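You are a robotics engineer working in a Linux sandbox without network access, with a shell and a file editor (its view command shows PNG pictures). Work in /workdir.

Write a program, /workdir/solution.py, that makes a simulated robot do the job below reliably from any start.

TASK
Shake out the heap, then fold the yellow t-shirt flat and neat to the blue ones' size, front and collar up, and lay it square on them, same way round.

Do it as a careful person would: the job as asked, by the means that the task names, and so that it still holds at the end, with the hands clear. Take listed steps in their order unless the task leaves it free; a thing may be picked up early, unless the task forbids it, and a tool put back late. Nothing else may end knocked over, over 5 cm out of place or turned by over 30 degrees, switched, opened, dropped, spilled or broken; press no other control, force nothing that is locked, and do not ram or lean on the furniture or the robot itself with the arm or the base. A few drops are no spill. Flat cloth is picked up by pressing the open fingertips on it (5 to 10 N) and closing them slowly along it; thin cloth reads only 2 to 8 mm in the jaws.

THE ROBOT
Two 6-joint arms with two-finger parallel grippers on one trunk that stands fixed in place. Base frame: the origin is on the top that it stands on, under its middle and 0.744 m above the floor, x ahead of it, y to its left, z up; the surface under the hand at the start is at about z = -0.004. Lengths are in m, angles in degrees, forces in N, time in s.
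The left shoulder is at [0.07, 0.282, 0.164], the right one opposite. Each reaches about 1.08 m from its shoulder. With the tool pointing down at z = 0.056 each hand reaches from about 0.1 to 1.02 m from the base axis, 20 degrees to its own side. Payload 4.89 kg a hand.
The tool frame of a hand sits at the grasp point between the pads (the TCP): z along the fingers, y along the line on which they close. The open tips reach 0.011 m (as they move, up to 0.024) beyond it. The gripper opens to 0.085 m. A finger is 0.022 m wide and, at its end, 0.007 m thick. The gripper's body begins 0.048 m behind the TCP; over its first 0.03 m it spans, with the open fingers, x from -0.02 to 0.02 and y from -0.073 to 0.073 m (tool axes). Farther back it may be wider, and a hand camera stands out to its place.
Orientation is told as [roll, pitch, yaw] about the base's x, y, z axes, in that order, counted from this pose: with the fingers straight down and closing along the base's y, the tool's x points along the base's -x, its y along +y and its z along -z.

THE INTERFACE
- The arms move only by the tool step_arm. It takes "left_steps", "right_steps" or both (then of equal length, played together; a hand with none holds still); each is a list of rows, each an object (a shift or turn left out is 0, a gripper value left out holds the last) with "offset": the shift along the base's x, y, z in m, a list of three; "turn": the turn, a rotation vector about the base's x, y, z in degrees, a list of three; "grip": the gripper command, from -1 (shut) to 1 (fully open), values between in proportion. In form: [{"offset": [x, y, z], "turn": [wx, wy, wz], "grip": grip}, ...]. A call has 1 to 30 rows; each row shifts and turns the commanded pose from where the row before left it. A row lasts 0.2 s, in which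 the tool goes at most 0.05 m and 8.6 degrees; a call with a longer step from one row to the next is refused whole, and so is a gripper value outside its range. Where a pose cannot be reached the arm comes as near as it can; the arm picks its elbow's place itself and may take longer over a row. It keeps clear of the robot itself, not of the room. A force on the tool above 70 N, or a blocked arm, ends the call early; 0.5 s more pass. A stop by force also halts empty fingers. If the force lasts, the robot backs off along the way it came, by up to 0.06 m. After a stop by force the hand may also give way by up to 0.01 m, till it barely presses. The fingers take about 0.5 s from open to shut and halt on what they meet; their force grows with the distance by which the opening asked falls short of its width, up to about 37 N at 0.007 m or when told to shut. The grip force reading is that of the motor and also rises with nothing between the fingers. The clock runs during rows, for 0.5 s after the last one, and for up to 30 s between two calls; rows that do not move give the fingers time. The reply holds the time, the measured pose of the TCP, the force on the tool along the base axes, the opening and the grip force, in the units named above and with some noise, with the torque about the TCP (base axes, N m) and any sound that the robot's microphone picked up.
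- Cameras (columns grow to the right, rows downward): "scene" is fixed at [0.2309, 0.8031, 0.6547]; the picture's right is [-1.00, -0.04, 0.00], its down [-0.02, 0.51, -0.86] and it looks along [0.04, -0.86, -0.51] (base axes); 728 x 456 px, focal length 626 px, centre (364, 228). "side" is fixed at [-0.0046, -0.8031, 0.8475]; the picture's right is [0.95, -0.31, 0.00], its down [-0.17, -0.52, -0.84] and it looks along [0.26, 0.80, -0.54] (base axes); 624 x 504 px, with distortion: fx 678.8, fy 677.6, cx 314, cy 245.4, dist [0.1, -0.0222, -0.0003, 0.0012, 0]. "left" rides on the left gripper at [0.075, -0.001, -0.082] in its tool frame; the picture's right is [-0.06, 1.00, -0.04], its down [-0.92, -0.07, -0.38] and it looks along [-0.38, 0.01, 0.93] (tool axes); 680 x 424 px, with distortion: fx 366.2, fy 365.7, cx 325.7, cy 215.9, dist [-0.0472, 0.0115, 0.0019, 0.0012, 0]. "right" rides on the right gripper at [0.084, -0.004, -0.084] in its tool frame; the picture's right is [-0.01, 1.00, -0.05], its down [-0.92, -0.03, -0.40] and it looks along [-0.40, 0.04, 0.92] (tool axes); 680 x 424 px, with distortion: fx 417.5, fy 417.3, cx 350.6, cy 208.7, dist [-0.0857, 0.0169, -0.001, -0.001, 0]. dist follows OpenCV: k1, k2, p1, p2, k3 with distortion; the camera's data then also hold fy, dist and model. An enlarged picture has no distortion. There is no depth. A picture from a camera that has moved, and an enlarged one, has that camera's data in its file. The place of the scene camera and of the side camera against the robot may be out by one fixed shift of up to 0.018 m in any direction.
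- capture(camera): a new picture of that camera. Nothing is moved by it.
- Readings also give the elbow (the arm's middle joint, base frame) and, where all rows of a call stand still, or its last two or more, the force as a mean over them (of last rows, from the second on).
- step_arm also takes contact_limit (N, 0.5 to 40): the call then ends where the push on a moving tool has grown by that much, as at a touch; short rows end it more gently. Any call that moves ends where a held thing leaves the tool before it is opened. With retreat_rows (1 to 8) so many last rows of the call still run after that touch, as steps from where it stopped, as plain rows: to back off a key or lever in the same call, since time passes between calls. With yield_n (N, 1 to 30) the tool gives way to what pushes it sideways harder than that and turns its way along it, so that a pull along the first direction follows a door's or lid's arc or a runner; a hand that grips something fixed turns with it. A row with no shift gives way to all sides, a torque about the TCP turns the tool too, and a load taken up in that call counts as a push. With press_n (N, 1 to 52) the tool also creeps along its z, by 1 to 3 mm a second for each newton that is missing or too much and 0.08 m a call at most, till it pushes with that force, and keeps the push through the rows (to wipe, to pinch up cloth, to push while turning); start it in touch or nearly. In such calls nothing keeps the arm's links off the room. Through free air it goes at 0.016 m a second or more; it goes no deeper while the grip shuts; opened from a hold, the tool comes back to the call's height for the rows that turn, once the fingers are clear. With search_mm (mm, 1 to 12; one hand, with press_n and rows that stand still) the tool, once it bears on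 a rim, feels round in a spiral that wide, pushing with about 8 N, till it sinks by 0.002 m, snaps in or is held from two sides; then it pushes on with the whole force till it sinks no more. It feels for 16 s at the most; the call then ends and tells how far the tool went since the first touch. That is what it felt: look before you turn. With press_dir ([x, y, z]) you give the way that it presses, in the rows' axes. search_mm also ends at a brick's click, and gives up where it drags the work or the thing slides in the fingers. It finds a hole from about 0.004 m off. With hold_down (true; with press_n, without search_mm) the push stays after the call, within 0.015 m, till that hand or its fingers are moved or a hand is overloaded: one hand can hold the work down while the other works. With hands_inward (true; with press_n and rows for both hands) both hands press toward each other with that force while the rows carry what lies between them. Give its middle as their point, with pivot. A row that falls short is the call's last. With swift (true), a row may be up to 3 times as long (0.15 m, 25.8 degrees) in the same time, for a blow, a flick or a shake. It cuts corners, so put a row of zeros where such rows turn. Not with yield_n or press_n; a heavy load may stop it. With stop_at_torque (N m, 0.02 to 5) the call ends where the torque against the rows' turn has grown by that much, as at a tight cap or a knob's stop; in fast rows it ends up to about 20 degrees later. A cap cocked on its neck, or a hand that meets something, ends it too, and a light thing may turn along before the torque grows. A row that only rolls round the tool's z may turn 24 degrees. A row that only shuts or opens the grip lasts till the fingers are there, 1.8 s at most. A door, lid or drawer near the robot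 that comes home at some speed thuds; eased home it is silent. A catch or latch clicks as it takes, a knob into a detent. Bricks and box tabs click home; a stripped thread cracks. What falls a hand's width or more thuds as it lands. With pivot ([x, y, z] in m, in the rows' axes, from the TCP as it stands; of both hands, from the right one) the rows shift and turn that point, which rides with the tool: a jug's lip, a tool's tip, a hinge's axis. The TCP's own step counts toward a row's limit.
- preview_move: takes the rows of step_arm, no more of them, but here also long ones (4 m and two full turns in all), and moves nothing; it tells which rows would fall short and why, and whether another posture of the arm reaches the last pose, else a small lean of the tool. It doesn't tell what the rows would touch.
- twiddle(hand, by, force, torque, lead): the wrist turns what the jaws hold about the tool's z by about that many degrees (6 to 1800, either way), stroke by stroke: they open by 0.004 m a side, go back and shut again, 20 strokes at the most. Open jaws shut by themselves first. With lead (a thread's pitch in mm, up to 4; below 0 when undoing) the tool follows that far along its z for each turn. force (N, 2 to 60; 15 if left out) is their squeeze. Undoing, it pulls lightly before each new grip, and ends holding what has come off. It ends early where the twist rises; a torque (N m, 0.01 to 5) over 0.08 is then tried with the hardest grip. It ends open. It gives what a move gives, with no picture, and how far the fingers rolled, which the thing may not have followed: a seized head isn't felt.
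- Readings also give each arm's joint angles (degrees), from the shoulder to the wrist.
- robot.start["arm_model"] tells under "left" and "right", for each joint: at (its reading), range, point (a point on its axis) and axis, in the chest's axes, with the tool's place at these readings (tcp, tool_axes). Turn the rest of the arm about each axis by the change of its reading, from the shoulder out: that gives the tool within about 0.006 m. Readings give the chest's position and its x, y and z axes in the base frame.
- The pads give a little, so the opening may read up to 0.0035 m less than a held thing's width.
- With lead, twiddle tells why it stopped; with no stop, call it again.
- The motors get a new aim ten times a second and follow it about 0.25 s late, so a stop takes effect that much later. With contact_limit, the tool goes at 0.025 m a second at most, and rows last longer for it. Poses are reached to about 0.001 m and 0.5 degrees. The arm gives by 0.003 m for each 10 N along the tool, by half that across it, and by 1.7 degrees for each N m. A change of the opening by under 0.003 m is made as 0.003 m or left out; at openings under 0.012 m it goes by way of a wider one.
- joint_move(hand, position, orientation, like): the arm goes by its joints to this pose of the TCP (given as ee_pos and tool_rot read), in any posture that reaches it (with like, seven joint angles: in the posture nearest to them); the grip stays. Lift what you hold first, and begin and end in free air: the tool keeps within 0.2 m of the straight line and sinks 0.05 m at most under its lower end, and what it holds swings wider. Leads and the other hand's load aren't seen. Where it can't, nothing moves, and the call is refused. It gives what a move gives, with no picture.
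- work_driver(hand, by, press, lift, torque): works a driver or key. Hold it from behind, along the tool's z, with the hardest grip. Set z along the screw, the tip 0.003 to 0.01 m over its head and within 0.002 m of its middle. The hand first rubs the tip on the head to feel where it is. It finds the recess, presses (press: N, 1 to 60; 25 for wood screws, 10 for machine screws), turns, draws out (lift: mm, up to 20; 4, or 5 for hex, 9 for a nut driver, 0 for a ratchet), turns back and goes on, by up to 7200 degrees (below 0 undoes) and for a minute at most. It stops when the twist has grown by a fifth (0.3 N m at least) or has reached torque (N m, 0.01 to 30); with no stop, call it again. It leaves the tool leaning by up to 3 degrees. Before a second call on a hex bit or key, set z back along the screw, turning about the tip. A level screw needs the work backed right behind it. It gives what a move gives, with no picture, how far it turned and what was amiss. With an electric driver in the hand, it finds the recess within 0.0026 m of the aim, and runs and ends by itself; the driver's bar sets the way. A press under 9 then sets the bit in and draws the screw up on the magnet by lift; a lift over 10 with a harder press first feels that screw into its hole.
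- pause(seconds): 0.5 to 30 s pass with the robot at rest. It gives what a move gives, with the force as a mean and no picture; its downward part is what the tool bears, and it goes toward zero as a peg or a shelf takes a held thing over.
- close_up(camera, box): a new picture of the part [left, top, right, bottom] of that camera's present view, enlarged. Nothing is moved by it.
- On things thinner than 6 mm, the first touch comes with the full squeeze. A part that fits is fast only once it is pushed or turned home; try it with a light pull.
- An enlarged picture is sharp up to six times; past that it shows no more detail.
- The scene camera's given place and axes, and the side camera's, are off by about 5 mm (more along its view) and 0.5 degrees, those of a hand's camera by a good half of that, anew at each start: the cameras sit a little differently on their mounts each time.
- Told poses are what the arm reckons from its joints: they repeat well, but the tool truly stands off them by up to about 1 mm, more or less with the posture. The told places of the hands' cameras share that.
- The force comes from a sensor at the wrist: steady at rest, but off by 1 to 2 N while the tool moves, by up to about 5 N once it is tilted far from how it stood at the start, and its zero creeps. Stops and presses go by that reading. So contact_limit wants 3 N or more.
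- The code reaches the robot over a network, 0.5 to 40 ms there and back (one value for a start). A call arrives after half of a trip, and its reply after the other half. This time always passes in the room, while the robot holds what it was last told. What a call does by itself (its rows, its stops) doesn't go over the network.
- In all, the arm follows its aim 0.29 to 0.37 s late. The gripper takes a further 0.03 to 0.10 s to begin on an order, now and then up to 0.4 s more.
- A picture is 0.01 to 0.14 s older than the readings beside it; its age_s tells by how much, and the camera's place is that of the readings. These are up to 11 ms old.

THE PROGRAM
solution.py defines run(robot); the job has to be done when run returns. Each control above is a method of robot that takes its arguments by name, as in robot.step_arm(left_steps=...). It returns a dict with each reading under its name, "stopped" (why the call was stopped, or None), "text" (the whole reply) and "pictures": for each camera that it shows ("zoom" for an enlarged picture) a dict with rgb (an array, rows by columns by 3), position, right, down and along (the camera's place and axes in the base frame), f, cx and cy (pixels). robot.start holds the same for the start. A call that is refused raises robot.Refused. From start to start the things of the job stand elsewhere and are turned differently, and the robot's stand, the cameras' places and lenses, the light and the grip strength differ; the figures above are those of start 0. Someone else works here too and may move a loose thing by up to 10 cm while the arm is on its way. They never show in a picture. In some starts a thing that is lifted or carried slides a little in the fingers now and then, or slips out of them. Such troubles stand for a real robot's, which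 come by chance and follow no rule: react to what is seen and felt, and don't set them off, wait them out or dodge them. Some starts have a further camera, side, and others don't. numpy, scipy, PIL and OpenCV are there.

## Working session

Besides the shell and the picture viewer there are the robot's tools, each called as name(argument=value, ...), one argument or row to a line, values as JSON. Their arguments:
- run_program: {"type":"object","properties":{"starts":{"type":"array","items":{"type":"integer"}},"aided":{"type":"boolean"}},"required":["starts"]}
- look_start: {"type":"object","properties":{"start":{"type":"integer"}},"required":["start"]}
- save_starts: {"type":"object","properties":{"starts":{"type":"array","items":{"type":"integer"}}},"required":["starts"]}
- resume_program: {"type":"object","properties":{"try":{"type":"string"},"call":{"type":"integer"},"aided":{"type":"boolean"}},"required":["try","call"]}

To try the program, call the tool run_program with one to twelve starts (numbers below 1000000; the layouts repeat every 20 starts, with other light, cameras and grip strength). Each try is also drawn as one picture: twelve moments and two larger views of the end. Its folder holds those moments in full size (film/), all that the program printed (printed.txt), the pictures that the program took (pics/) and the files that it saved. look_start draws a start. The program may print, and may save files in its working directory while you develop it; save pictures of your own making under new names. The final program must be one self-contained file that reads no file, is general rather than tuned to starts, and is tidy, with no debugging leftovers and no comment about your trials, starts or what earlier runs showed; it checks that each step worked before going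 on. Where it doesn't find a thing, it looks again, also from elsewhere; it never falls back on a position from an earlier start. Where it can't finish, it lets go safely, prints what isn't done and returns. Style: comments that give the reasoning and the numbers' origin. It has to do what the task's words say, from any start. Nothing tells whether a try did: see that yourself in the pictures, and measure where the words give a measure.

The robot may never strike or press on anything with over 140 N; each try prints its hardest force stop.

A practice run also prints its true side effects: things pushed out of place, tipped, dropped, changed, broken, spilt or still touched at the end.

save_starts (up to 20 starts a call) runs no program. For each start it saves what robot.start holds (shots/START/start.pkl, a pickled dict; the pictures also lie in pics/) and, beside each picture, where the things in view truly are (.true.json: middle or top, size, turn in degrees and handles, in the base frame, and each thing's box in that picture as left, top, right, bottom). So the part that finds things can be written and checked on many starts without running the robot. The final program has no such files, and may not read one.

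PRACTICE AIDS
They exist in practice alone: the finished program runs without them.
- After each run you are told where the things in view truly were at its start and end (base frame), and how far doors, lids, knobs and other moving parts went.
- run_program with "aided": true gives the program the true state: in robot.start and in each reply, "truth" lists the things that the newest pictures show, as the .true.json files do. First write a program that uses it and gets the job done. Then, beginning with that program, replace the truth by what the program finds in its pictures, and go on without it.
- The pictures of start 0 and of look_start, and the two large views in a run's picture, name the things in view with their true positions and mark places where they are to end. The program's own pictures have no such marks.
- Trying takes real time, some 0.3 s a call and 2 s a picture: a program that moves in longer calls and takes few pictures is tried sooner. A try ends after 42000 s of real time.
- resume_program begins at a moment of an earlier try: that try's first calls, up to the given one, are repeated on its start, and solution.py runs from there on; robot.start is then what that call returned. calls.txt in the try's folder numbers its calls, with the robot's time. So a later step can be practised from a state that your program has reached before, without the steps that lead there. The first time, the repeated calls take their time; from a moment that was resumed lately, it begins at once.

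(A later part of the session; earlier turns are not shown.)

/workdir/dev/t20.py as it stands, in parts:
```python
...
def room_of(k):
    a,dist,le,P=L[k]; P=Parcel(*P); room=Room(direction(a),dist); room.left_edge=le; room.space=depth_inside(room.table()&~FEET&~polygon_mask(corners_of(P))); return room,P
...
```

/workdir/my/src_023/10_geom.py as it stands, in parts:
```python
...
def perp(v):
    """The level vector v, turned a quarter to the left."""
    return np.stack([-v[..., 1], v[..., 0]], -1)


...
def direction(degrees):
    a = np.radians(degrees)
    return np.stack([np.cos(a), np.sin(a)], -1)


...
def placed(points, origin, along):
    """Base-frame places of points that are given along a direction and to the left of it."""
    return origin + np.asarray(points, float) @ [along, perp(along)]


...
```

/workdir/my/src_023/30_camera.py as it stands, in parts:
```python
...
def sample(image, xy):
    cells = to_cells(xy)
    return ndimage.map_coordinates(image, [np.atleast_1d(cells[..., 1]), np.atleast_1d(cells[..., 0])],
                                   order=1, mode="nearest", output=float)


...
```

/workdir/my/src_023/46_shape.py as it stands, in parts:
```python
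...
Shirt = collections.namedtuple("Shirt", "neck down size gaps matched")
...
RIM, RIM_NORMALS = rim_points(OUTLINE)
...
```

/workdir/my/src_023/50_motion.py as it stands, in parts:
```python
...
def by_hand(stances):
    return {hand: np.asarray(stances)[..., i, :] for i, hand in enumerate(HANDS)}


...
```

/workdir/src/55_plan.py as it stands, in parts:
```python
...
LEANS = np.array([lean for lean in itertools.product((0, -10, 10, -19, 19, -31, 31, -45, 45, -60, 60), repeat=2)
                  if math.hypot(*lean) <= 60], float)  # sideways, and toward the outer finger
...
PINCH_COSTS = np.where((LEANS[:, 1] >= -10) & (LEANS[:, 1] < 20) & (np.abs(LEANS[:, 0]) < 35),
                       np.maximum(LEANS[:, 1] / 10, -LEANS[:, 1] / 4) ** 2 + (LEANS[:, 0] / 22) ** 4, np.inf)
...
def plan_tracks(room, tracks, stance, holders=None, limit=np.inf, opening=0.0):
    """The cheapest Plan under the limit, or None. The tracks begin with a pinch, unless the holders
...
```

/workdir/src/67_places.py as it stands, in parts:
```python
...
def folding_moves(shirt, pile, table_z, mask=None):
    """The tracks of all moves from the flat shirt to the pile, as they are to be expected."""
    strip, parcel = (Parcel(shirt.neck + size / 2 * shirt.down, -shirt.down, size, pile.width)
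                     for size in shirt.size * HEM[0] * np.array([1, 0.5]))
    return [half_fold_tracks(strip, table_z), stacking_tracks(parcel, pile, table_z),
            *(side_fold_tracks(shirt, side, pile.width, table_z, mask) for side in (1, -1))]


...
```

View /workdir/my/m.png

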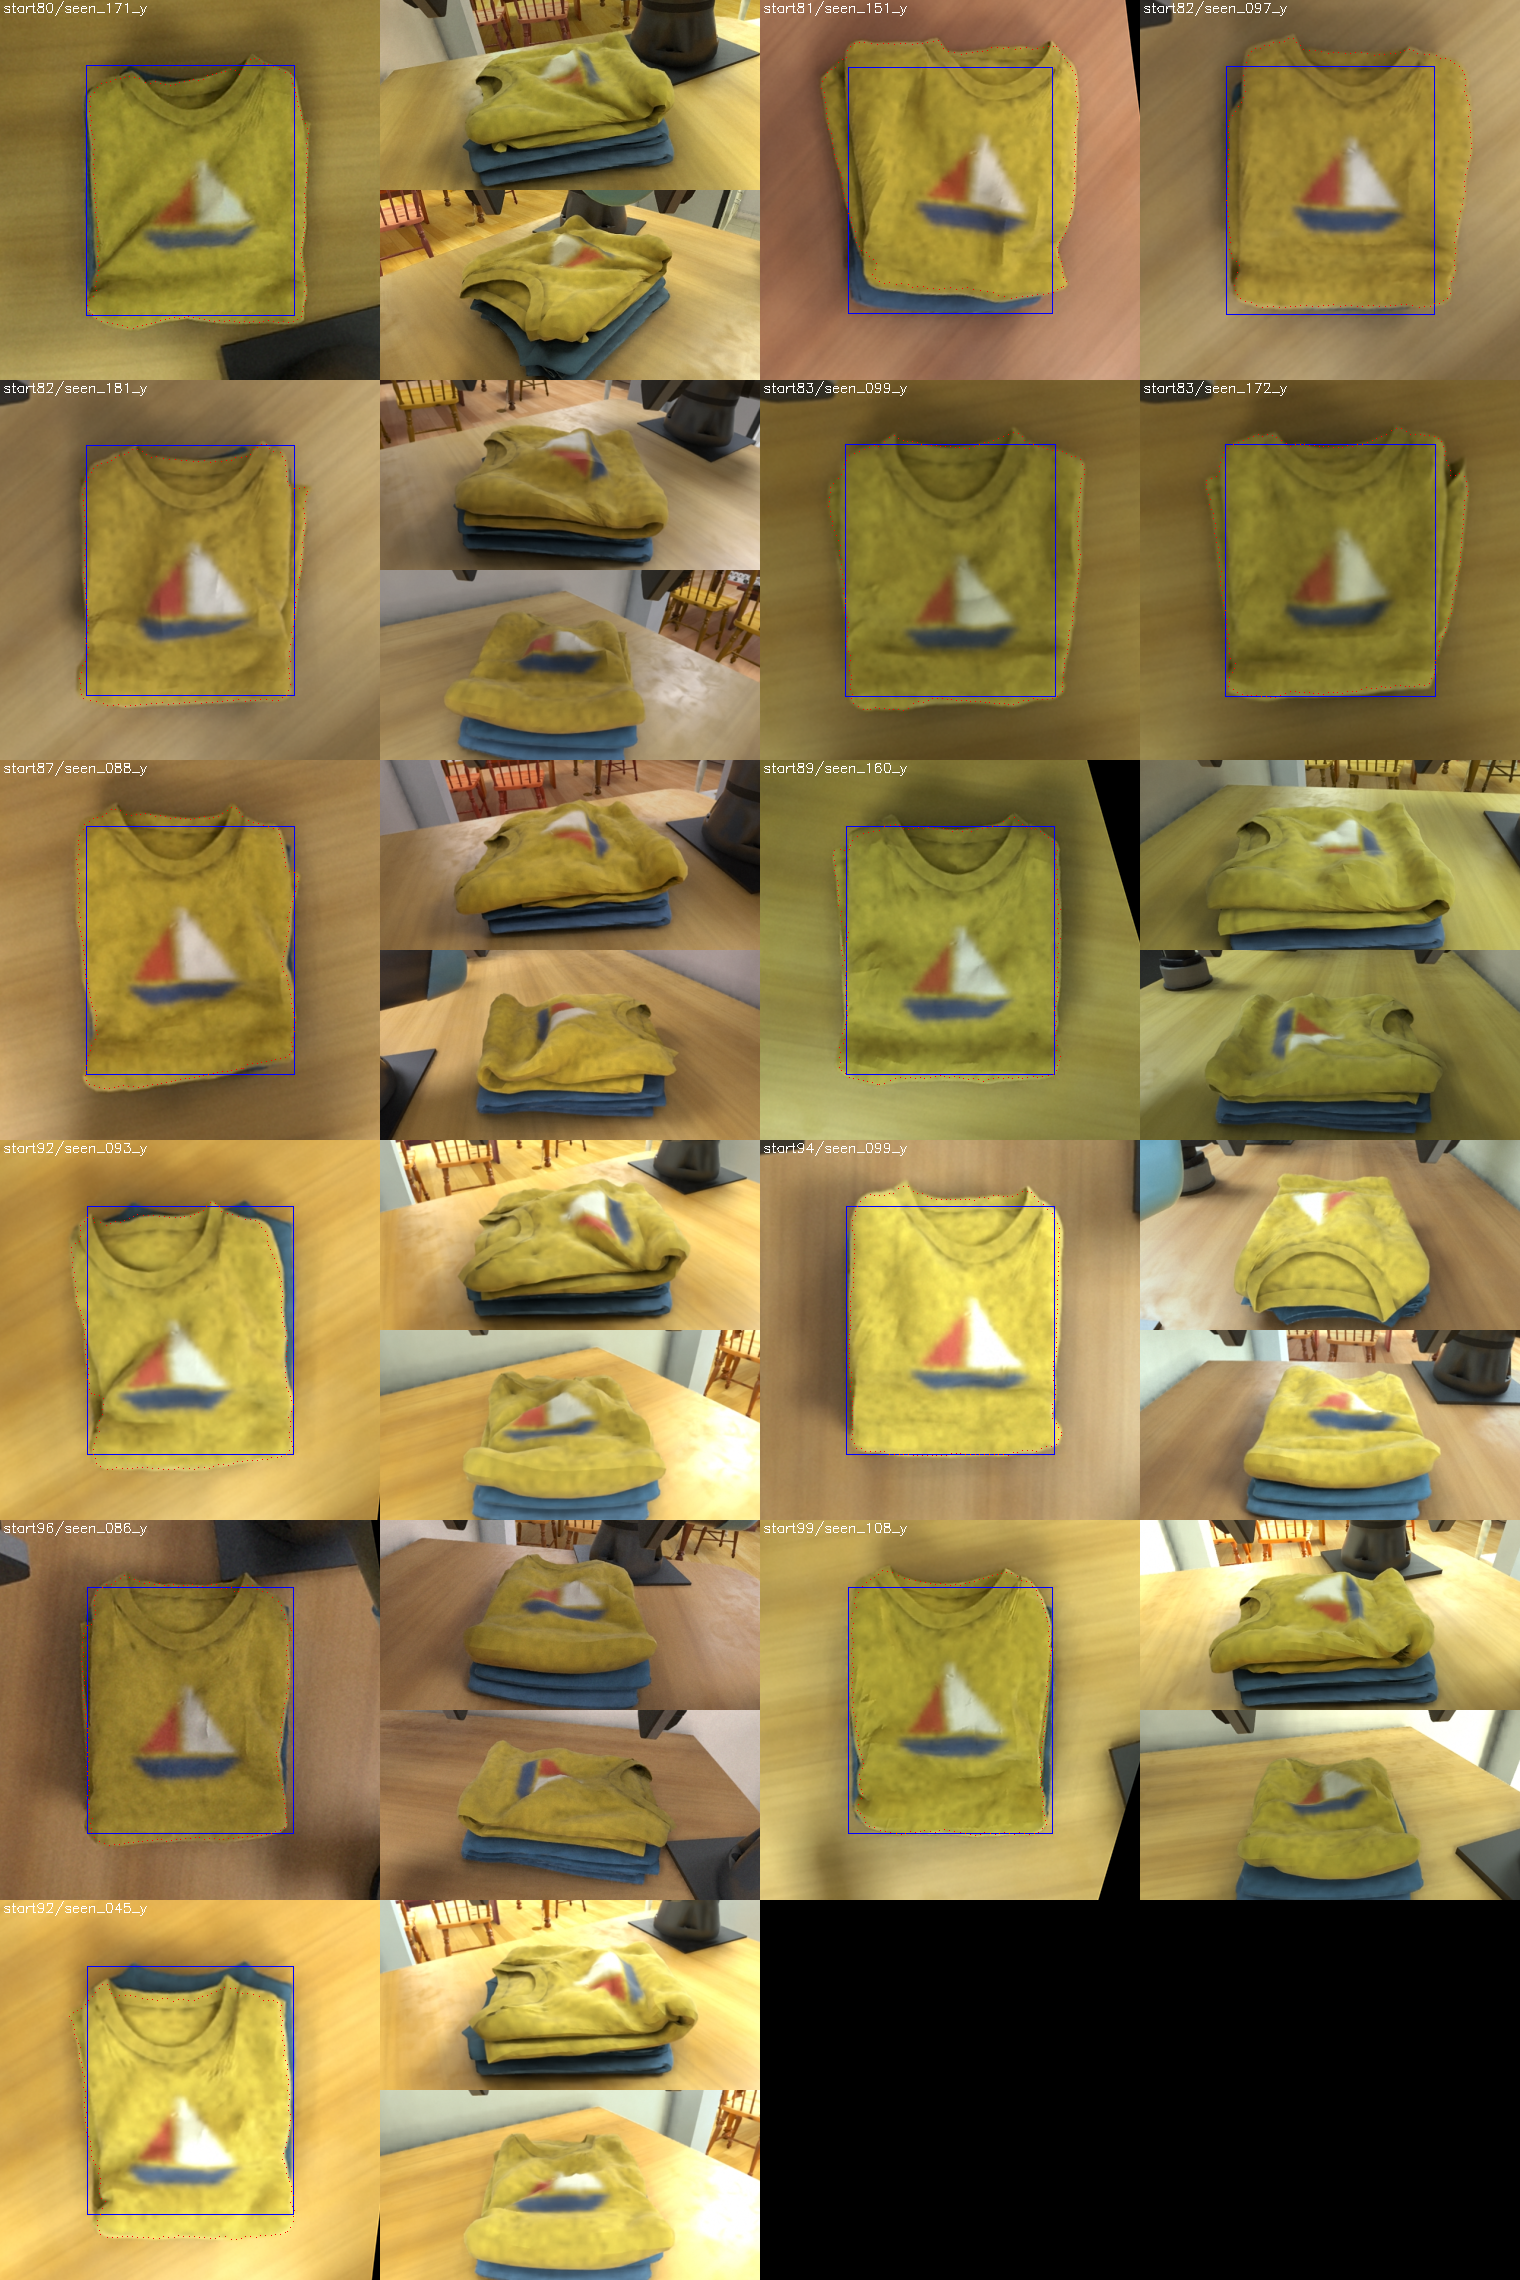

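```bash
cd /workdir && cat > dev/t34.py <<'EOF'
exec(open('/workdir/dev/t20.py').read().split("def job")[0])
room,P=room_of(1)
print(room.wall_normal,room.wall_distance,room.left_edge,P)
def show(plan,tr):
    for h,t in zip(plan.hands,tr):
        s=by_hand(plan.stances)[h][1:-1]; sw=direction(t[:,3]); print('      ',h[0],'side',np.round(np.vecdot(s[:,4:],sw)).astype(int)[1:],'ahead',np.round(np.vecdot(s[:,4:],perp(sw))).astype(int)[1:],'yaw',round(s[0,3]))
R0=ROLL_CHANGES.copy(); P0=PINCH_COSTS.copy()
for o,a in [((0.1,0.23),-3),((0.08,0.25),-10),((0.12,0.26),-15),((0.06,0.2),0),((0.06,0.15),10),((0.1,0.1),25),((0.15,0.08),40),((0.52,0.25),180),((0.52,0.25),195),((0.5,0.35),210),((0.45,0.45),230),((0.35,0.55),265)]:
    tr=folding_moves(Shirt(np.array(o),direction(a),1.0,None,None),P,0)
    print(o,a,'gap',sample(room.space,placed(RIM,np.array(o),direction(a))).min().round(3),[(lambda q: round(q.cost) if q else None)(plan_tracks(room,t,st)) for t in tr])
    for name in ('asis','noroll','pinch45'):
        ROLL_CHANGES=R0*(name!='noroll'); PINCH_COSTS=P0 if name!='pinch45' else np.where((LEANS[:, 1] >= -20) & (LEANS[:, 1] < 35) & (np.abs(LEANS[:, 0]) < 50),np.maximum(LEANS[:, 1] / 10, -LEANS[:, 1] / 4) ** 2 + (LEANS[:, 0] / 22) ** 4, np.inf)
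        p=plan_tracks(room,tr[0],st)
        if p: print('   ',name,round(p.cost,1)); show(p,np.array(tr[0])); break
    ROLL_CHANGES=R0; PINCH_COSTS=P0
EOF
python3 dev/t34.py; grep -v ' cap \|r swift\|r l:' runs/023_start81/log.txt | cut -c1-150 | tail -42; python3 dev/seen.py 4 0.42 1.1 $(ls runs/023_start81/seen_*yellow* | tail -n 14)
```

```text
[0.97  0.242] 0.621 0.6990000000000001 Parcel(middle=array([ 0.365, -0.07 ]), up=array([ 0.814, -0.581]), length=np.float64(0.2148314608957439), width=np.float64(0.17711110301906688))
(0.1, 0.23) -3 gap -0.035 [None, 4, 15, 19]
(0.08, 0.25) -10 gap -0.042 [None, 4, 12, 19]
(0.12, 0.26) -15 gap -0.016 [None, 4, None, 16]
(0.06, 0.2) 0 gap -0.052 [None, 8, None, 16]
(0.06, 0.15) 10 gap -0.06 [29, 8, None, 12]
    asis 28.8
       l side [10 10 10 10  0  0] ahead [  0 -10 -19 -45 -45 -45] yaw -80
       r side [ 19  19  19   0 -10 -10] ahead [  0   0 -10 -10  10  10] yaw 100
(0.1, 0.1) 25 gap -0.06 [29, 8, None, None]
    asis 29.1
       l side [-19 -19 -10 -10 -10 -10] ahead [  0 -10 -31 -45 -45 -45] yaw -65
       r side [-10 -10 -10 -10 -10 -10] ahead [  0   0   0 -10  31  31] yaw 115
(0.15, 0.08) 40 gap -0.067 [21, 8, None, None]
    asis 21.3
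       l side [-19 -19 -19 -19 -19 -19] ahead [ 10   0 -19 -31 -31 -31] yaw -48
       r side [-19 -10 -10 -10 -10 -10] ahead [-10 -10 -19 -19 -19 -19] yaw 128
(0.52, 0.25) 180 gap -0.066 [None, 22, None, None]
(0.52, 0.25) 195 gap -0.015 [None, 19, None, None]
    pinch45 71.3
       r side [-19 -19 -19 -19 -19 -19] ahead [-19 -19 -19   0  31  31] yaw 102
       l side [-19 -19 -19 -10 -10 -10] ahead [ 0  0  0  0 19 19] yaw -75
(0.5, 0.35) 210 gap -0.013 [55, 19, 6, None]
    asis 55.2
       r side [-19 -19 -19 -19 -19 -19] ahead [ 0  0  0 10 45 45] yaw 120
       l side [-10 -10   0   0   0   0] ahead [ 19  19   0 -10  10  10] yaw -58
(0.45, 0.45) 230 gap -0.015 [54, 30, None, None]
    asis 53.6
       r side [-10   0   0 -10  10  10] ahead [  0 -10 -19  19  31  31] yaw 140
       l side [ 0  0  0 10 10 10] ahead [ 19  19  10   0 -10 -10] yaw -40
(0.35, 0.55) 265 gap -0.066 [None, 85, None, None]
[ 3368  276.2 #134] == pinch False cpu 0.1
[ 3488  285.5 #141] == pinch False cpu 0.1
[ 3538  292.4 #146] == pinch True cpu 0.0
[ 3676  302.0 #149] == stack None cpu 1.4
[ 3679  304.3 #151] !! folded_square Failed('the folded shirt measures 0.209 by 0.212 m, not 0.207 by 0.173 m')
[ 3679  304.3 #151] !! check_on_pile Failed('the folded shirt measures 0.209 by 0.212 m, not 0.207 by 0.173 m')
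[ 3679  304.3 #151] >> free_the_hands
[ 3679  304.3 #151] == free_the_hands [0.0, 0.0] cpu 0.0
[ 3681  305.6 #153] >> draw_out [0.0, 0.0] 0.04
[ 3681  305.6 #153] == best_laying [[0.058, ['left'], '<(11, 2, 6)>'], [[[[0.236, -0.112], [-0.874, -0.487], 0.04, 0.045]], [0.483, 0.053], [0.259, -0
[ 3772  314.0 #158] == pinch False cpu 0.1
[ 3772  314.0 #158] !! draw_out Missed()
[ 3775  315.9 #160] >> draw_out [0.0, 0.0] 0.04
[ 3775  315.9 #160] == best_laying [[0.058, ['left'], '<(11, 2, 6)>'], [[[[0.226, -0.114], [-0.949, -0.315], 0.052, 0.045]], [0.483, 0.053], [0.259, -
[ 3814  321.3 #163] == pinch True cpu 0.0
[ 3928  331.8 #167] == draw_out [0.259, -0.966] cpu 0.2
[ 3932  334.2 #169] >> draw_out [0.259, -0.966] 0.028
[ 3932  334.2 #169] == best_laying [[0.058, ['left'], '<(11, 2, 6)>'], [[[[0.378, 0.355], [-0.505, 0.863], 0.028, 0.0]], [0.483, 0.053], [0.259, -0.96
[ 3965  339.6 #172] == pinch True cpu 0.0
[ 4085  350.3 #176] == draw_out [0.259, -0.966] cpu 0.2
[ 4088  352.6 #178] >> spread_by_ends [0.259, -0.966]
[ 4089  352.6 #178] == best_laying [[20.755, ['right', 'left'], '<(11, 2, 6)>'], [[[[0.496, 0.035], [0.335, -0.942], 0.028, 0.0], [[0.396, 0.493], [-0
[ 4156  360.8 #181] == pinch True cpu 0.0
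[ 4239  365.5 #183]   1r contact_limit=3.0 l:[0.5388,0.146,0.3927] F[-0.8,0.0,-1.1] o2.9 r:[0.1799,-0.072,0.3903] F[1.0,0.1,-0.2] o2.0
[ 4239  365.5 #183] == pull_taut 0.427 cpu 0.0
[ 4357  372.9 #187] == spread_by_ends [-0.5, 0.866] cpu 0.5
[ 4363  377.9 #189] == ready_to_fold False cpu 0.0
[ 4363  377.9 #189] >> lay_flat [[0.15, 0.436], [0.497, -0.868], 1.019, '<(168,)>', '<(168,)>'] True
[ 4364  377.9 #189] == best_laying [[15.465, ['right', 'left'], '<(11, 2, 6)>'], [[[[0.487, 0.129], [0.497, -0.868], 0.028, 0.0], [[0.247, -0.009], [0
[ 4395  386.7 #192] == pinch True cpu 0.0
[ 4439  391.6 #194]   4r contact_limit=3.0 l:[0.4275,0.4479,0.4819] F[0.6,-1.0,-0.2] o1.6 r:[0.5631,0.1913,0.4796] F[-2.8,-0.9,-1.7] o2.3 stopped in r
[ 4439  391.6 #194] == pull_taut 0.283 cpu 0.0
[ 4497  399.1 #198] == lay_flat [-0.85, -0.526] cpu 0.6
[ 4500  402.1 #200] == ready_to_fold False cpu 0.0
[ 4500  402.1 #200] >> lay_flat [[0.471, 0.306], [-0.844, -0.536], 1.02, '<(168,)>', '<(168,)>'] True
[ 4501  402.1 #200] == best_laying [[17.663, ['left', 'right'], '<(11, 2, 6)>'], [[[[0.034, 0.191], [-0.844, -0.536], 0.028, 0.0], [[0.189, -0.047], [
[ 4523  408.7 #203] == pinch True cpu 0.0
[ 4558  412.6 #205]   3r contact_limit=3.0 l:[0.0676,0.3695,0.4862] F[0.1,-1.8,-1.1] o1.6 r:[0.0317,0.0694,0.4815] F[0.5,1.9,0.0] o3.6
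[ 4558  412.6 #205] == pull_taut 0.313 cpu 0.0
[ 4625  420.9 #209] == lay_flat [0.988, -0.154] cpu 0.7
[ 4631  423.6 #211] TIME LIMIT
[ 4631  423.6 #211] END
```

View /workdir/my/m.png

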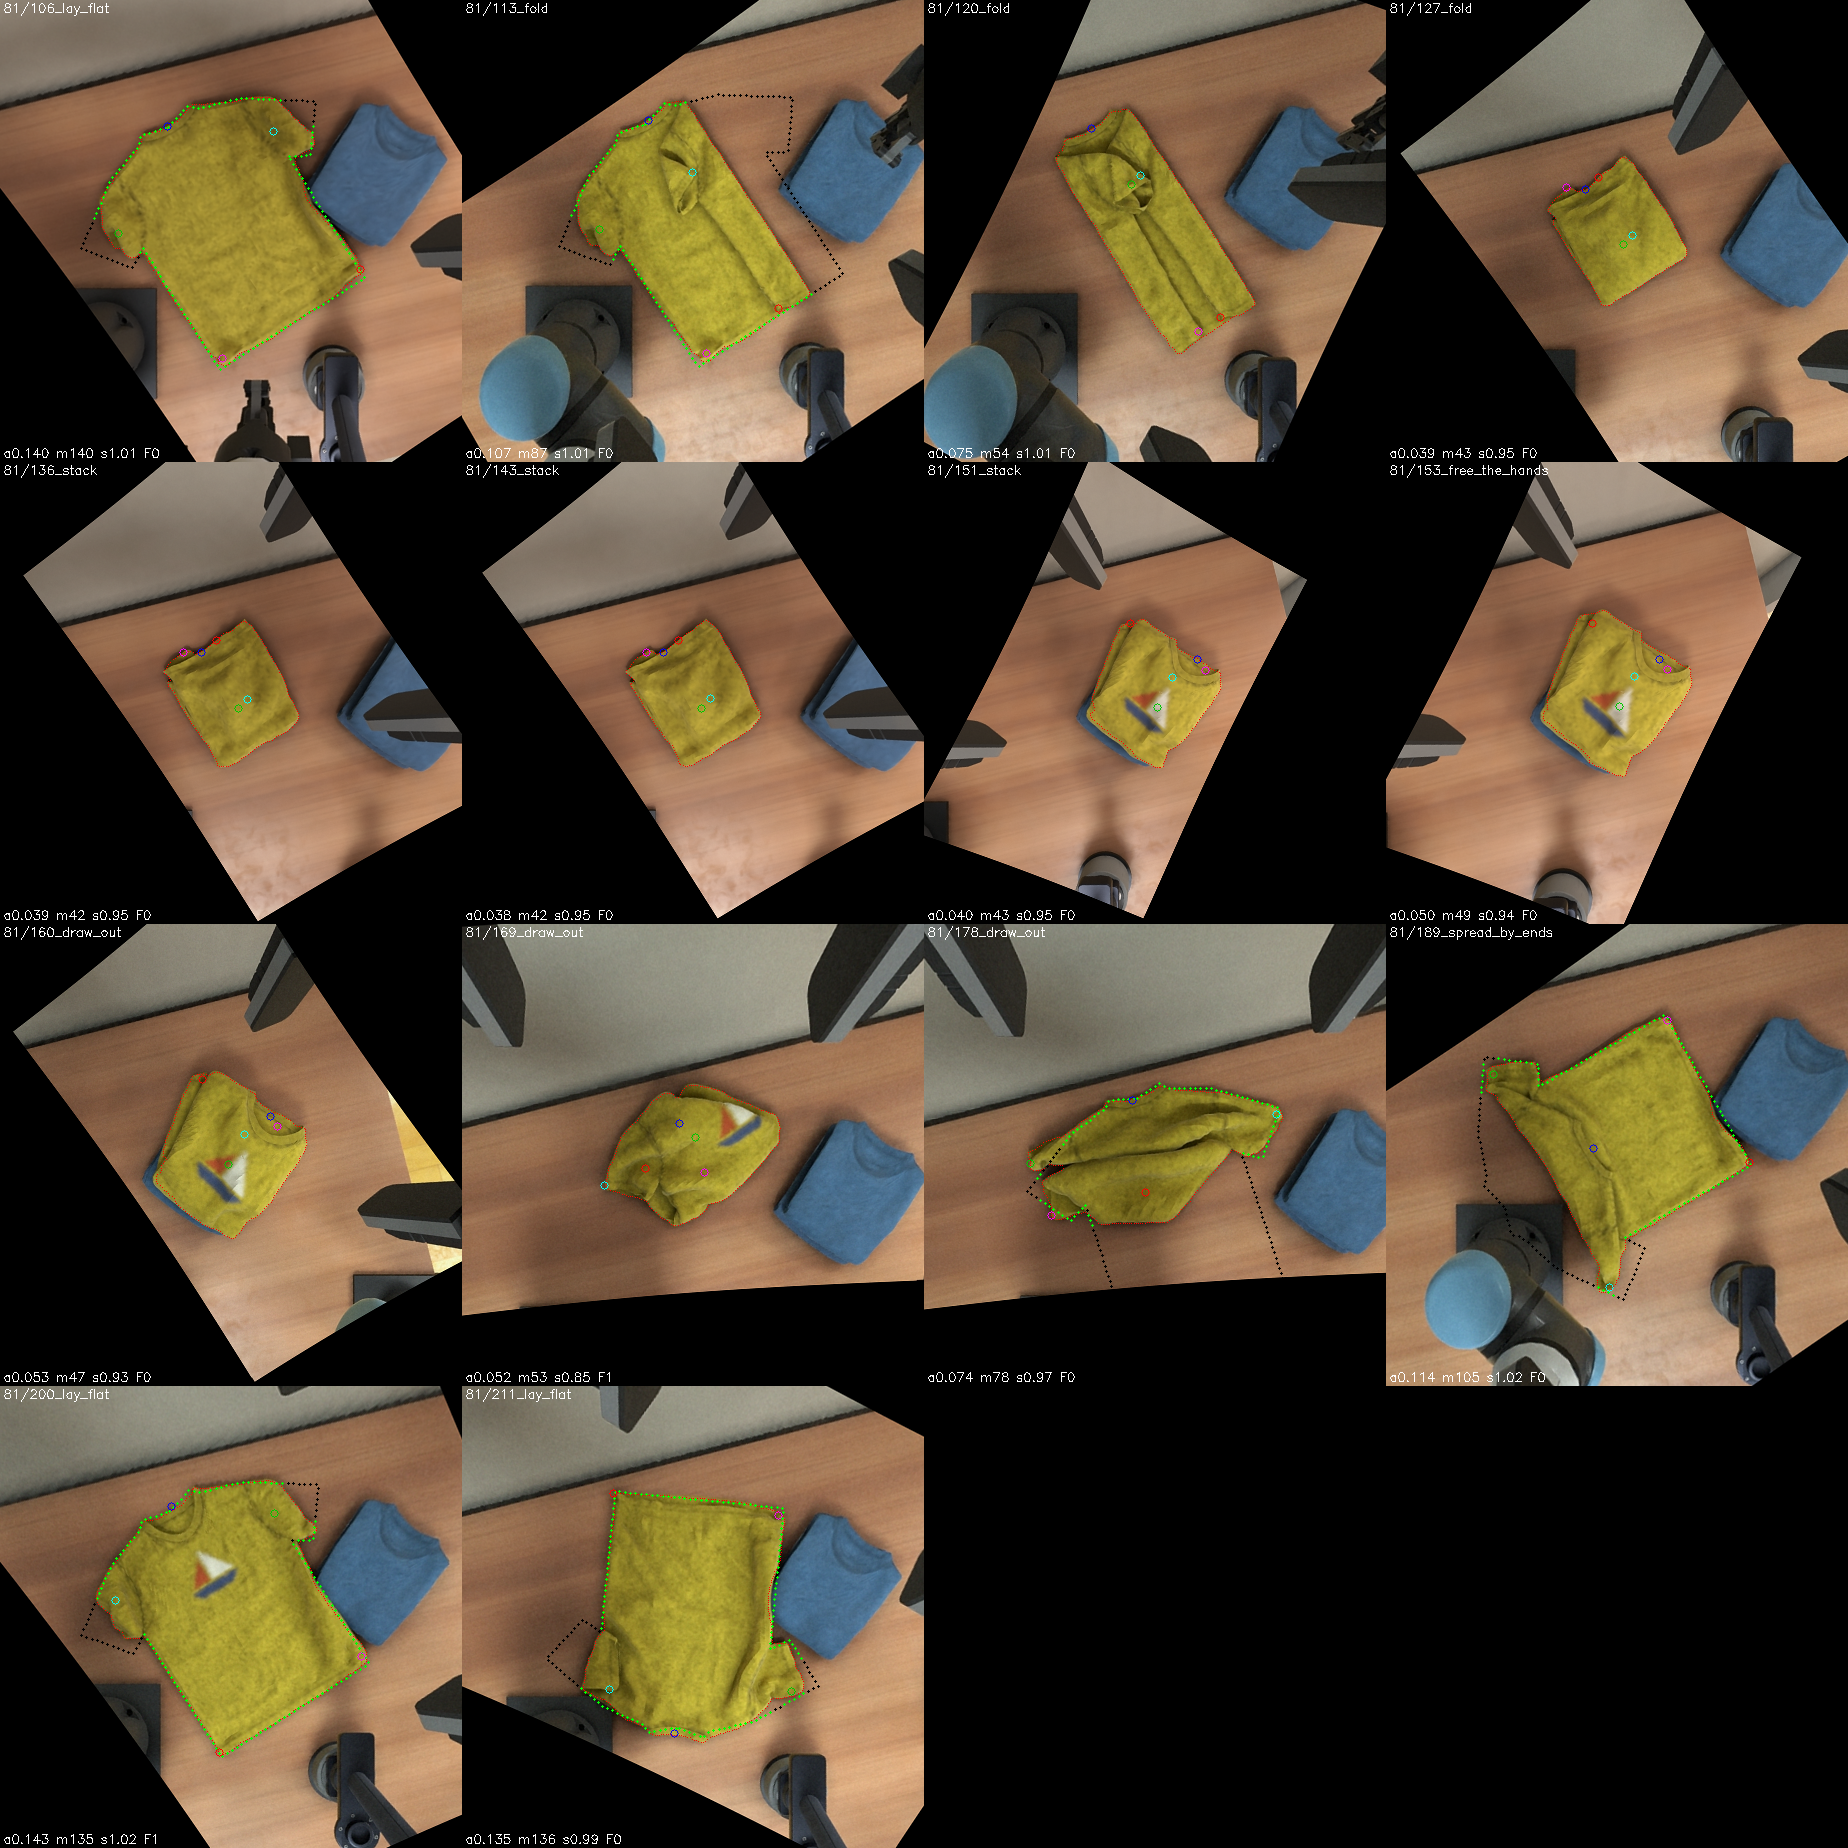

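```bash
cd /workdir && python3 dev/seen.py 4 0.22 2 runs/023_start80/seen_098* runs/023_start80/seen_100* runs/023_start89/seen_076* runs/023_start89/seen_078* $(ls runs/023_start84/seen_*yellow* | tail -n 12); for s in 80 84 88 89; do echo == $s; grep '>>\|!!' runs/023_start$s/log.txt | cut -c1-130; done
```

```text
== 80
[   25   18.4 #12] >> free_the_hands
[   29   20.9 #15] >> draw_out [0.0, 0.0] 0.04
[  347   38.1 #24] >> draw_out [0.866, 0.5] 0.028
[  568   55.0 #33] >> spread_by_ends [0.866, 0.5]
[  893   79.7 #44] >> lay_flat [[0.458, 0.186], [0.028, -1.0], 0.988, '<(168,)>', '<(168,)>'] False
[ 1319  126.7 #55] >> lay_flat [[0.372, 0.247], [0.077, -0.997], 0.92, '<(168,)>', '<(168,)>'] False
[ 1623  146.5 #66] >> lay_flat [[0.37, -0.131], [0.283, 0.959], 0.973, '<(168,)>', '<(168,)>'] False
[ 1950  168.2 #77] >> fold [[0.319, -0.126], [0.48, 0.878], 0.992, '<(168,)>', '<(168,)>']
[ 2508  211.4 #98] !! folded_square Failed('the folded shirt measures 0.294 by 0.186 m, not 0.217 by 0.174 m')
[ 2508  211.4 #98] !! fold Failed('the folded shirt measures 0.294 by 0.186 m, not 0.217 by 0.174 m')
[ 2508  211.4 #98] >> free_the_hands
[ 2511  213.9 #100] >> draw_out [0.0, 0.0] 0.04
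[ 2876  232.3 #109] >> draw_out [0.866, 0.5] 0.028
[ 3093  248.9 #118] >> spread_by_ends [0.866, 0.5]
[ 3358  269.9 #129] >> lay_flat [[0.453, 0.158], [-0.316, -0.949], 0.998, '<(168,)>', '<(168,)>'] False
[ 3550  290.8 #140] >> fold [[0.331, -0.131], [0.45, 0.893], 0.993, '<(168,)>', '<(168,)>']
[ 3896  335.1 #161] >> stack [[0.367, -0.046], [-0.438, -0.899], 0.212, 0.185]
== 84
[   29   20.0 #14] >> free_the_hands
[   37   24.3 #17] >> draw_out [0.0, 0.0] 0.04
[  331   43.3 #26] >> draw_out [0.259, -0.966] 0.028
[  549   61.9 #35] >> spread_by_ends [0.259, -0.966]
[  818   84.2 #46] >> lay_flat [[0.216, 0.176], [0.928, -0.374], 0.996, '<(168,)>', '<(168,)>'] False
[ 1161  129.3 #57] >> lay_flat [[0.322, -0.115], [-0.394, 0.919], 0.988, '<(168,)>', '<(168,)>'] True
[ 1536  155.6 #68] >> fold [[0.33, -0.131], [-0.407, 0.913], 0.993, '<(168,)>', '<(168,)>']
[ 2203  235.6 #103] !! fold Failed("the fingers don't catch the cloth")
[ 2203  235.6 #103] >> free_the_hands
[ 2205  236.8 #105] >> draw_out [0.0, 0.0] 0.04
[ 2457  255.9 #114] >> draw_out [0.259, -0.966] 0.028
[ 2702  274.0 #123] >> spread_by_ends [0.259, -0.966]
[ 2993  295.1 #134] >> lay_flat [[0.487, 0.333], [-0.203, -0.979], 0.961, '<(168,)>', '<(168,)>'] True
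[ 3273  316.7 #145] >> lay_flat [[0.223, 0.282], [0.17, -0.985], 0.953, '<(168,)>', '<(168,)>'] True
[ 3520  340.1 #156] >> lay_flat [[0.219, 0.279], [0.187, -0.982], 0.946, '<(168,)>', '<(168,)>'] True
[ 3661  360.6 #166] >> lay_flat [[0.209, 0.287], [0.204, -0.979], 0.966, '<(168,)>', '<(168,)>'] True
[ 3844  381.2 #177] >> lay_flat [[0.221, 0.29], [0.167, -0.986], 0.975, '<(168,)>', '<(168,)>'] True
[ 4023  400.8 #188] >> lay_flat [[0.227, 0.277], [0.157, -0.988], 0.967, '<(168,)>', '<(168,)>'] True
== 88
[   38   24.1 #16] >> free_the_hands
[   45   28.8 #19] >> draw_out [0.0, 0.0] 0.04
[  378   47.1 #28] >> draw_out [-0.0, -1.0] 0.028
[  606   64.5 #37] >> lay_flat [[0.159, 0.107], [0.949, -0.315], 0.949, '<(168,)>', '<(168,)>'] False
[  895   99.6 #48] >> lay_flat [[0.361, -0.192], [-0.241, 0.971], 0.998, '<(168,)>', '<(168,)>'] True
[ 1196  125.0 #59] >> lay_flat [[0.383, -0.206], [-0.198, 0.98], 0.988, '<(168,)>', '<(168,)>'] True
[ 1600  153.0 #70] >> lay_flat [[0.38, -0.205], [-0.197, 0.98], 0.99, '<(168,)>', '<(168,)>'] True
[ 1984  179.9 #81] >> fold [[0.373, -0.204], [-0.199, 0.98], 1.007, '<(168,)>', '<(168,)>']
[ 2359  209.0 #95] !! folded_square Failed('the folded shirt measures 0.423 by 0.196 m, not 0.425 by 0.175 m')
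[ 2359  209.0 #95] !! fold Failed('the folded shirt measures 0.423 by 0.196 m, not 0.425 by 0.175 m')
[ 2359  209.0 #95] >> free_the_hands
[ 2362  211.2 #97] >> draw_out [0.0, 0.0] 0.04
[ 2627  230.1 #106] >> draw_out [0.259, 0.966] 0.028
[ 2871  250.0 #115] >> spread_by_ends [-0.0, -1.0]
[ 2873  250.0 #115] >> draw_out [-0.0, -1.0] 0.028
[ 3152  270.5 #124] >> spread_by_ends [-0.0, -1.0]
[ 3302  284.2 #131] !! spread_by_ends Failed('stopped in row 4 (left hand): the held thing left the tool; the commanded pose is no
[ 3302  284.2 #131] >> free_the_hands
[ 3420  294.6 #136] >> draw_out [0.966, 0.259] 0.028
[ 3585  315.2 #145] >> spread_by_ends [-0.0, -1.0]
[ 3744  337.8 #156] >> lay_flat [[0.475, -0.252], [-0.798, 0.603], 1.02, '<(168,)>', '<(168,)>'] True
[ 3745  337.8 #156] >> draw_out [0.5, -0.866] 0.028
[ 3891  356.6 #165] >> draw_out [0.259, 0.966] 0.028
[ 4024  375.4 #174] >> spread_by_ends [-0.0, -1.0]
[ 4231  401.0 #185] >> lay_flat [[0.43, -0.221], [-0.472, 0.882], 1.043, '<(168,)>', '<(168,)>'] True
== 89
[   26   17.0 #12] >> free_the_hands
[   29   19.4 #15] >> draw_out [0.0, 0.0] 0.04
[  380   42.5 #24] >> draw_out [-0.707, -0.707] 0.028
[  584   62.7 #33] >> spread_by_ends [-0.707, -0.707]
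[  885   89.3 #44] >> lay_flat [[0.536, 0.098], [-0.563, -0.827], 0.985, '<(168,)>', '<(168,)>'] False
[ 1218  134.6 #55] >> fold [[0.331, -0.091], [0.334, 0.943], 1.001, '<(168,)>', '<(168,)>']
[ 1787  179.6 #76] !! folded_square Failed('the folded shirt measures 0.276 by 0.182 m, not 0.219 by 0.173 m')
[ 1787  179.6 #76] !! fold Failed('the folded shirt measures 0.276 by 0.182 m, not 0.219 by 0.173 m')
[ 1787  179.6 #76] >> free_the_hands
[ 1790  181.8 #78] >> draw_out [0.0, 0.0] 0.04
[ 2100  203.4 #87] >> draw_out [-0.707, -0.707] 0.028
[ 2334  223.1 #96] >> spread_by_ends [-0.707, -0.707]
[ 2633  243.8 #107] >> lay_flat [[0.205, 0.01], [0.937, -0.348], 0.981, '<(168,)>', '<(168,)>'] False
[ 2956  264.4 #118] >> lay_flat [[0.324, -0.076], [0.422, 0.907], 0.994, '<(168,)>', '<(168,)>'] True
[ 3307  288.6 #129] >> fold [[0.342, -0.1], [0.365, 0.931], 1.017, '<(168,)>', '<(168,)>']
[ 3665  331.6 #150] >> stack [[0.381, -0.011], [-0.342, -0.94], 0.219, 0.182]
```

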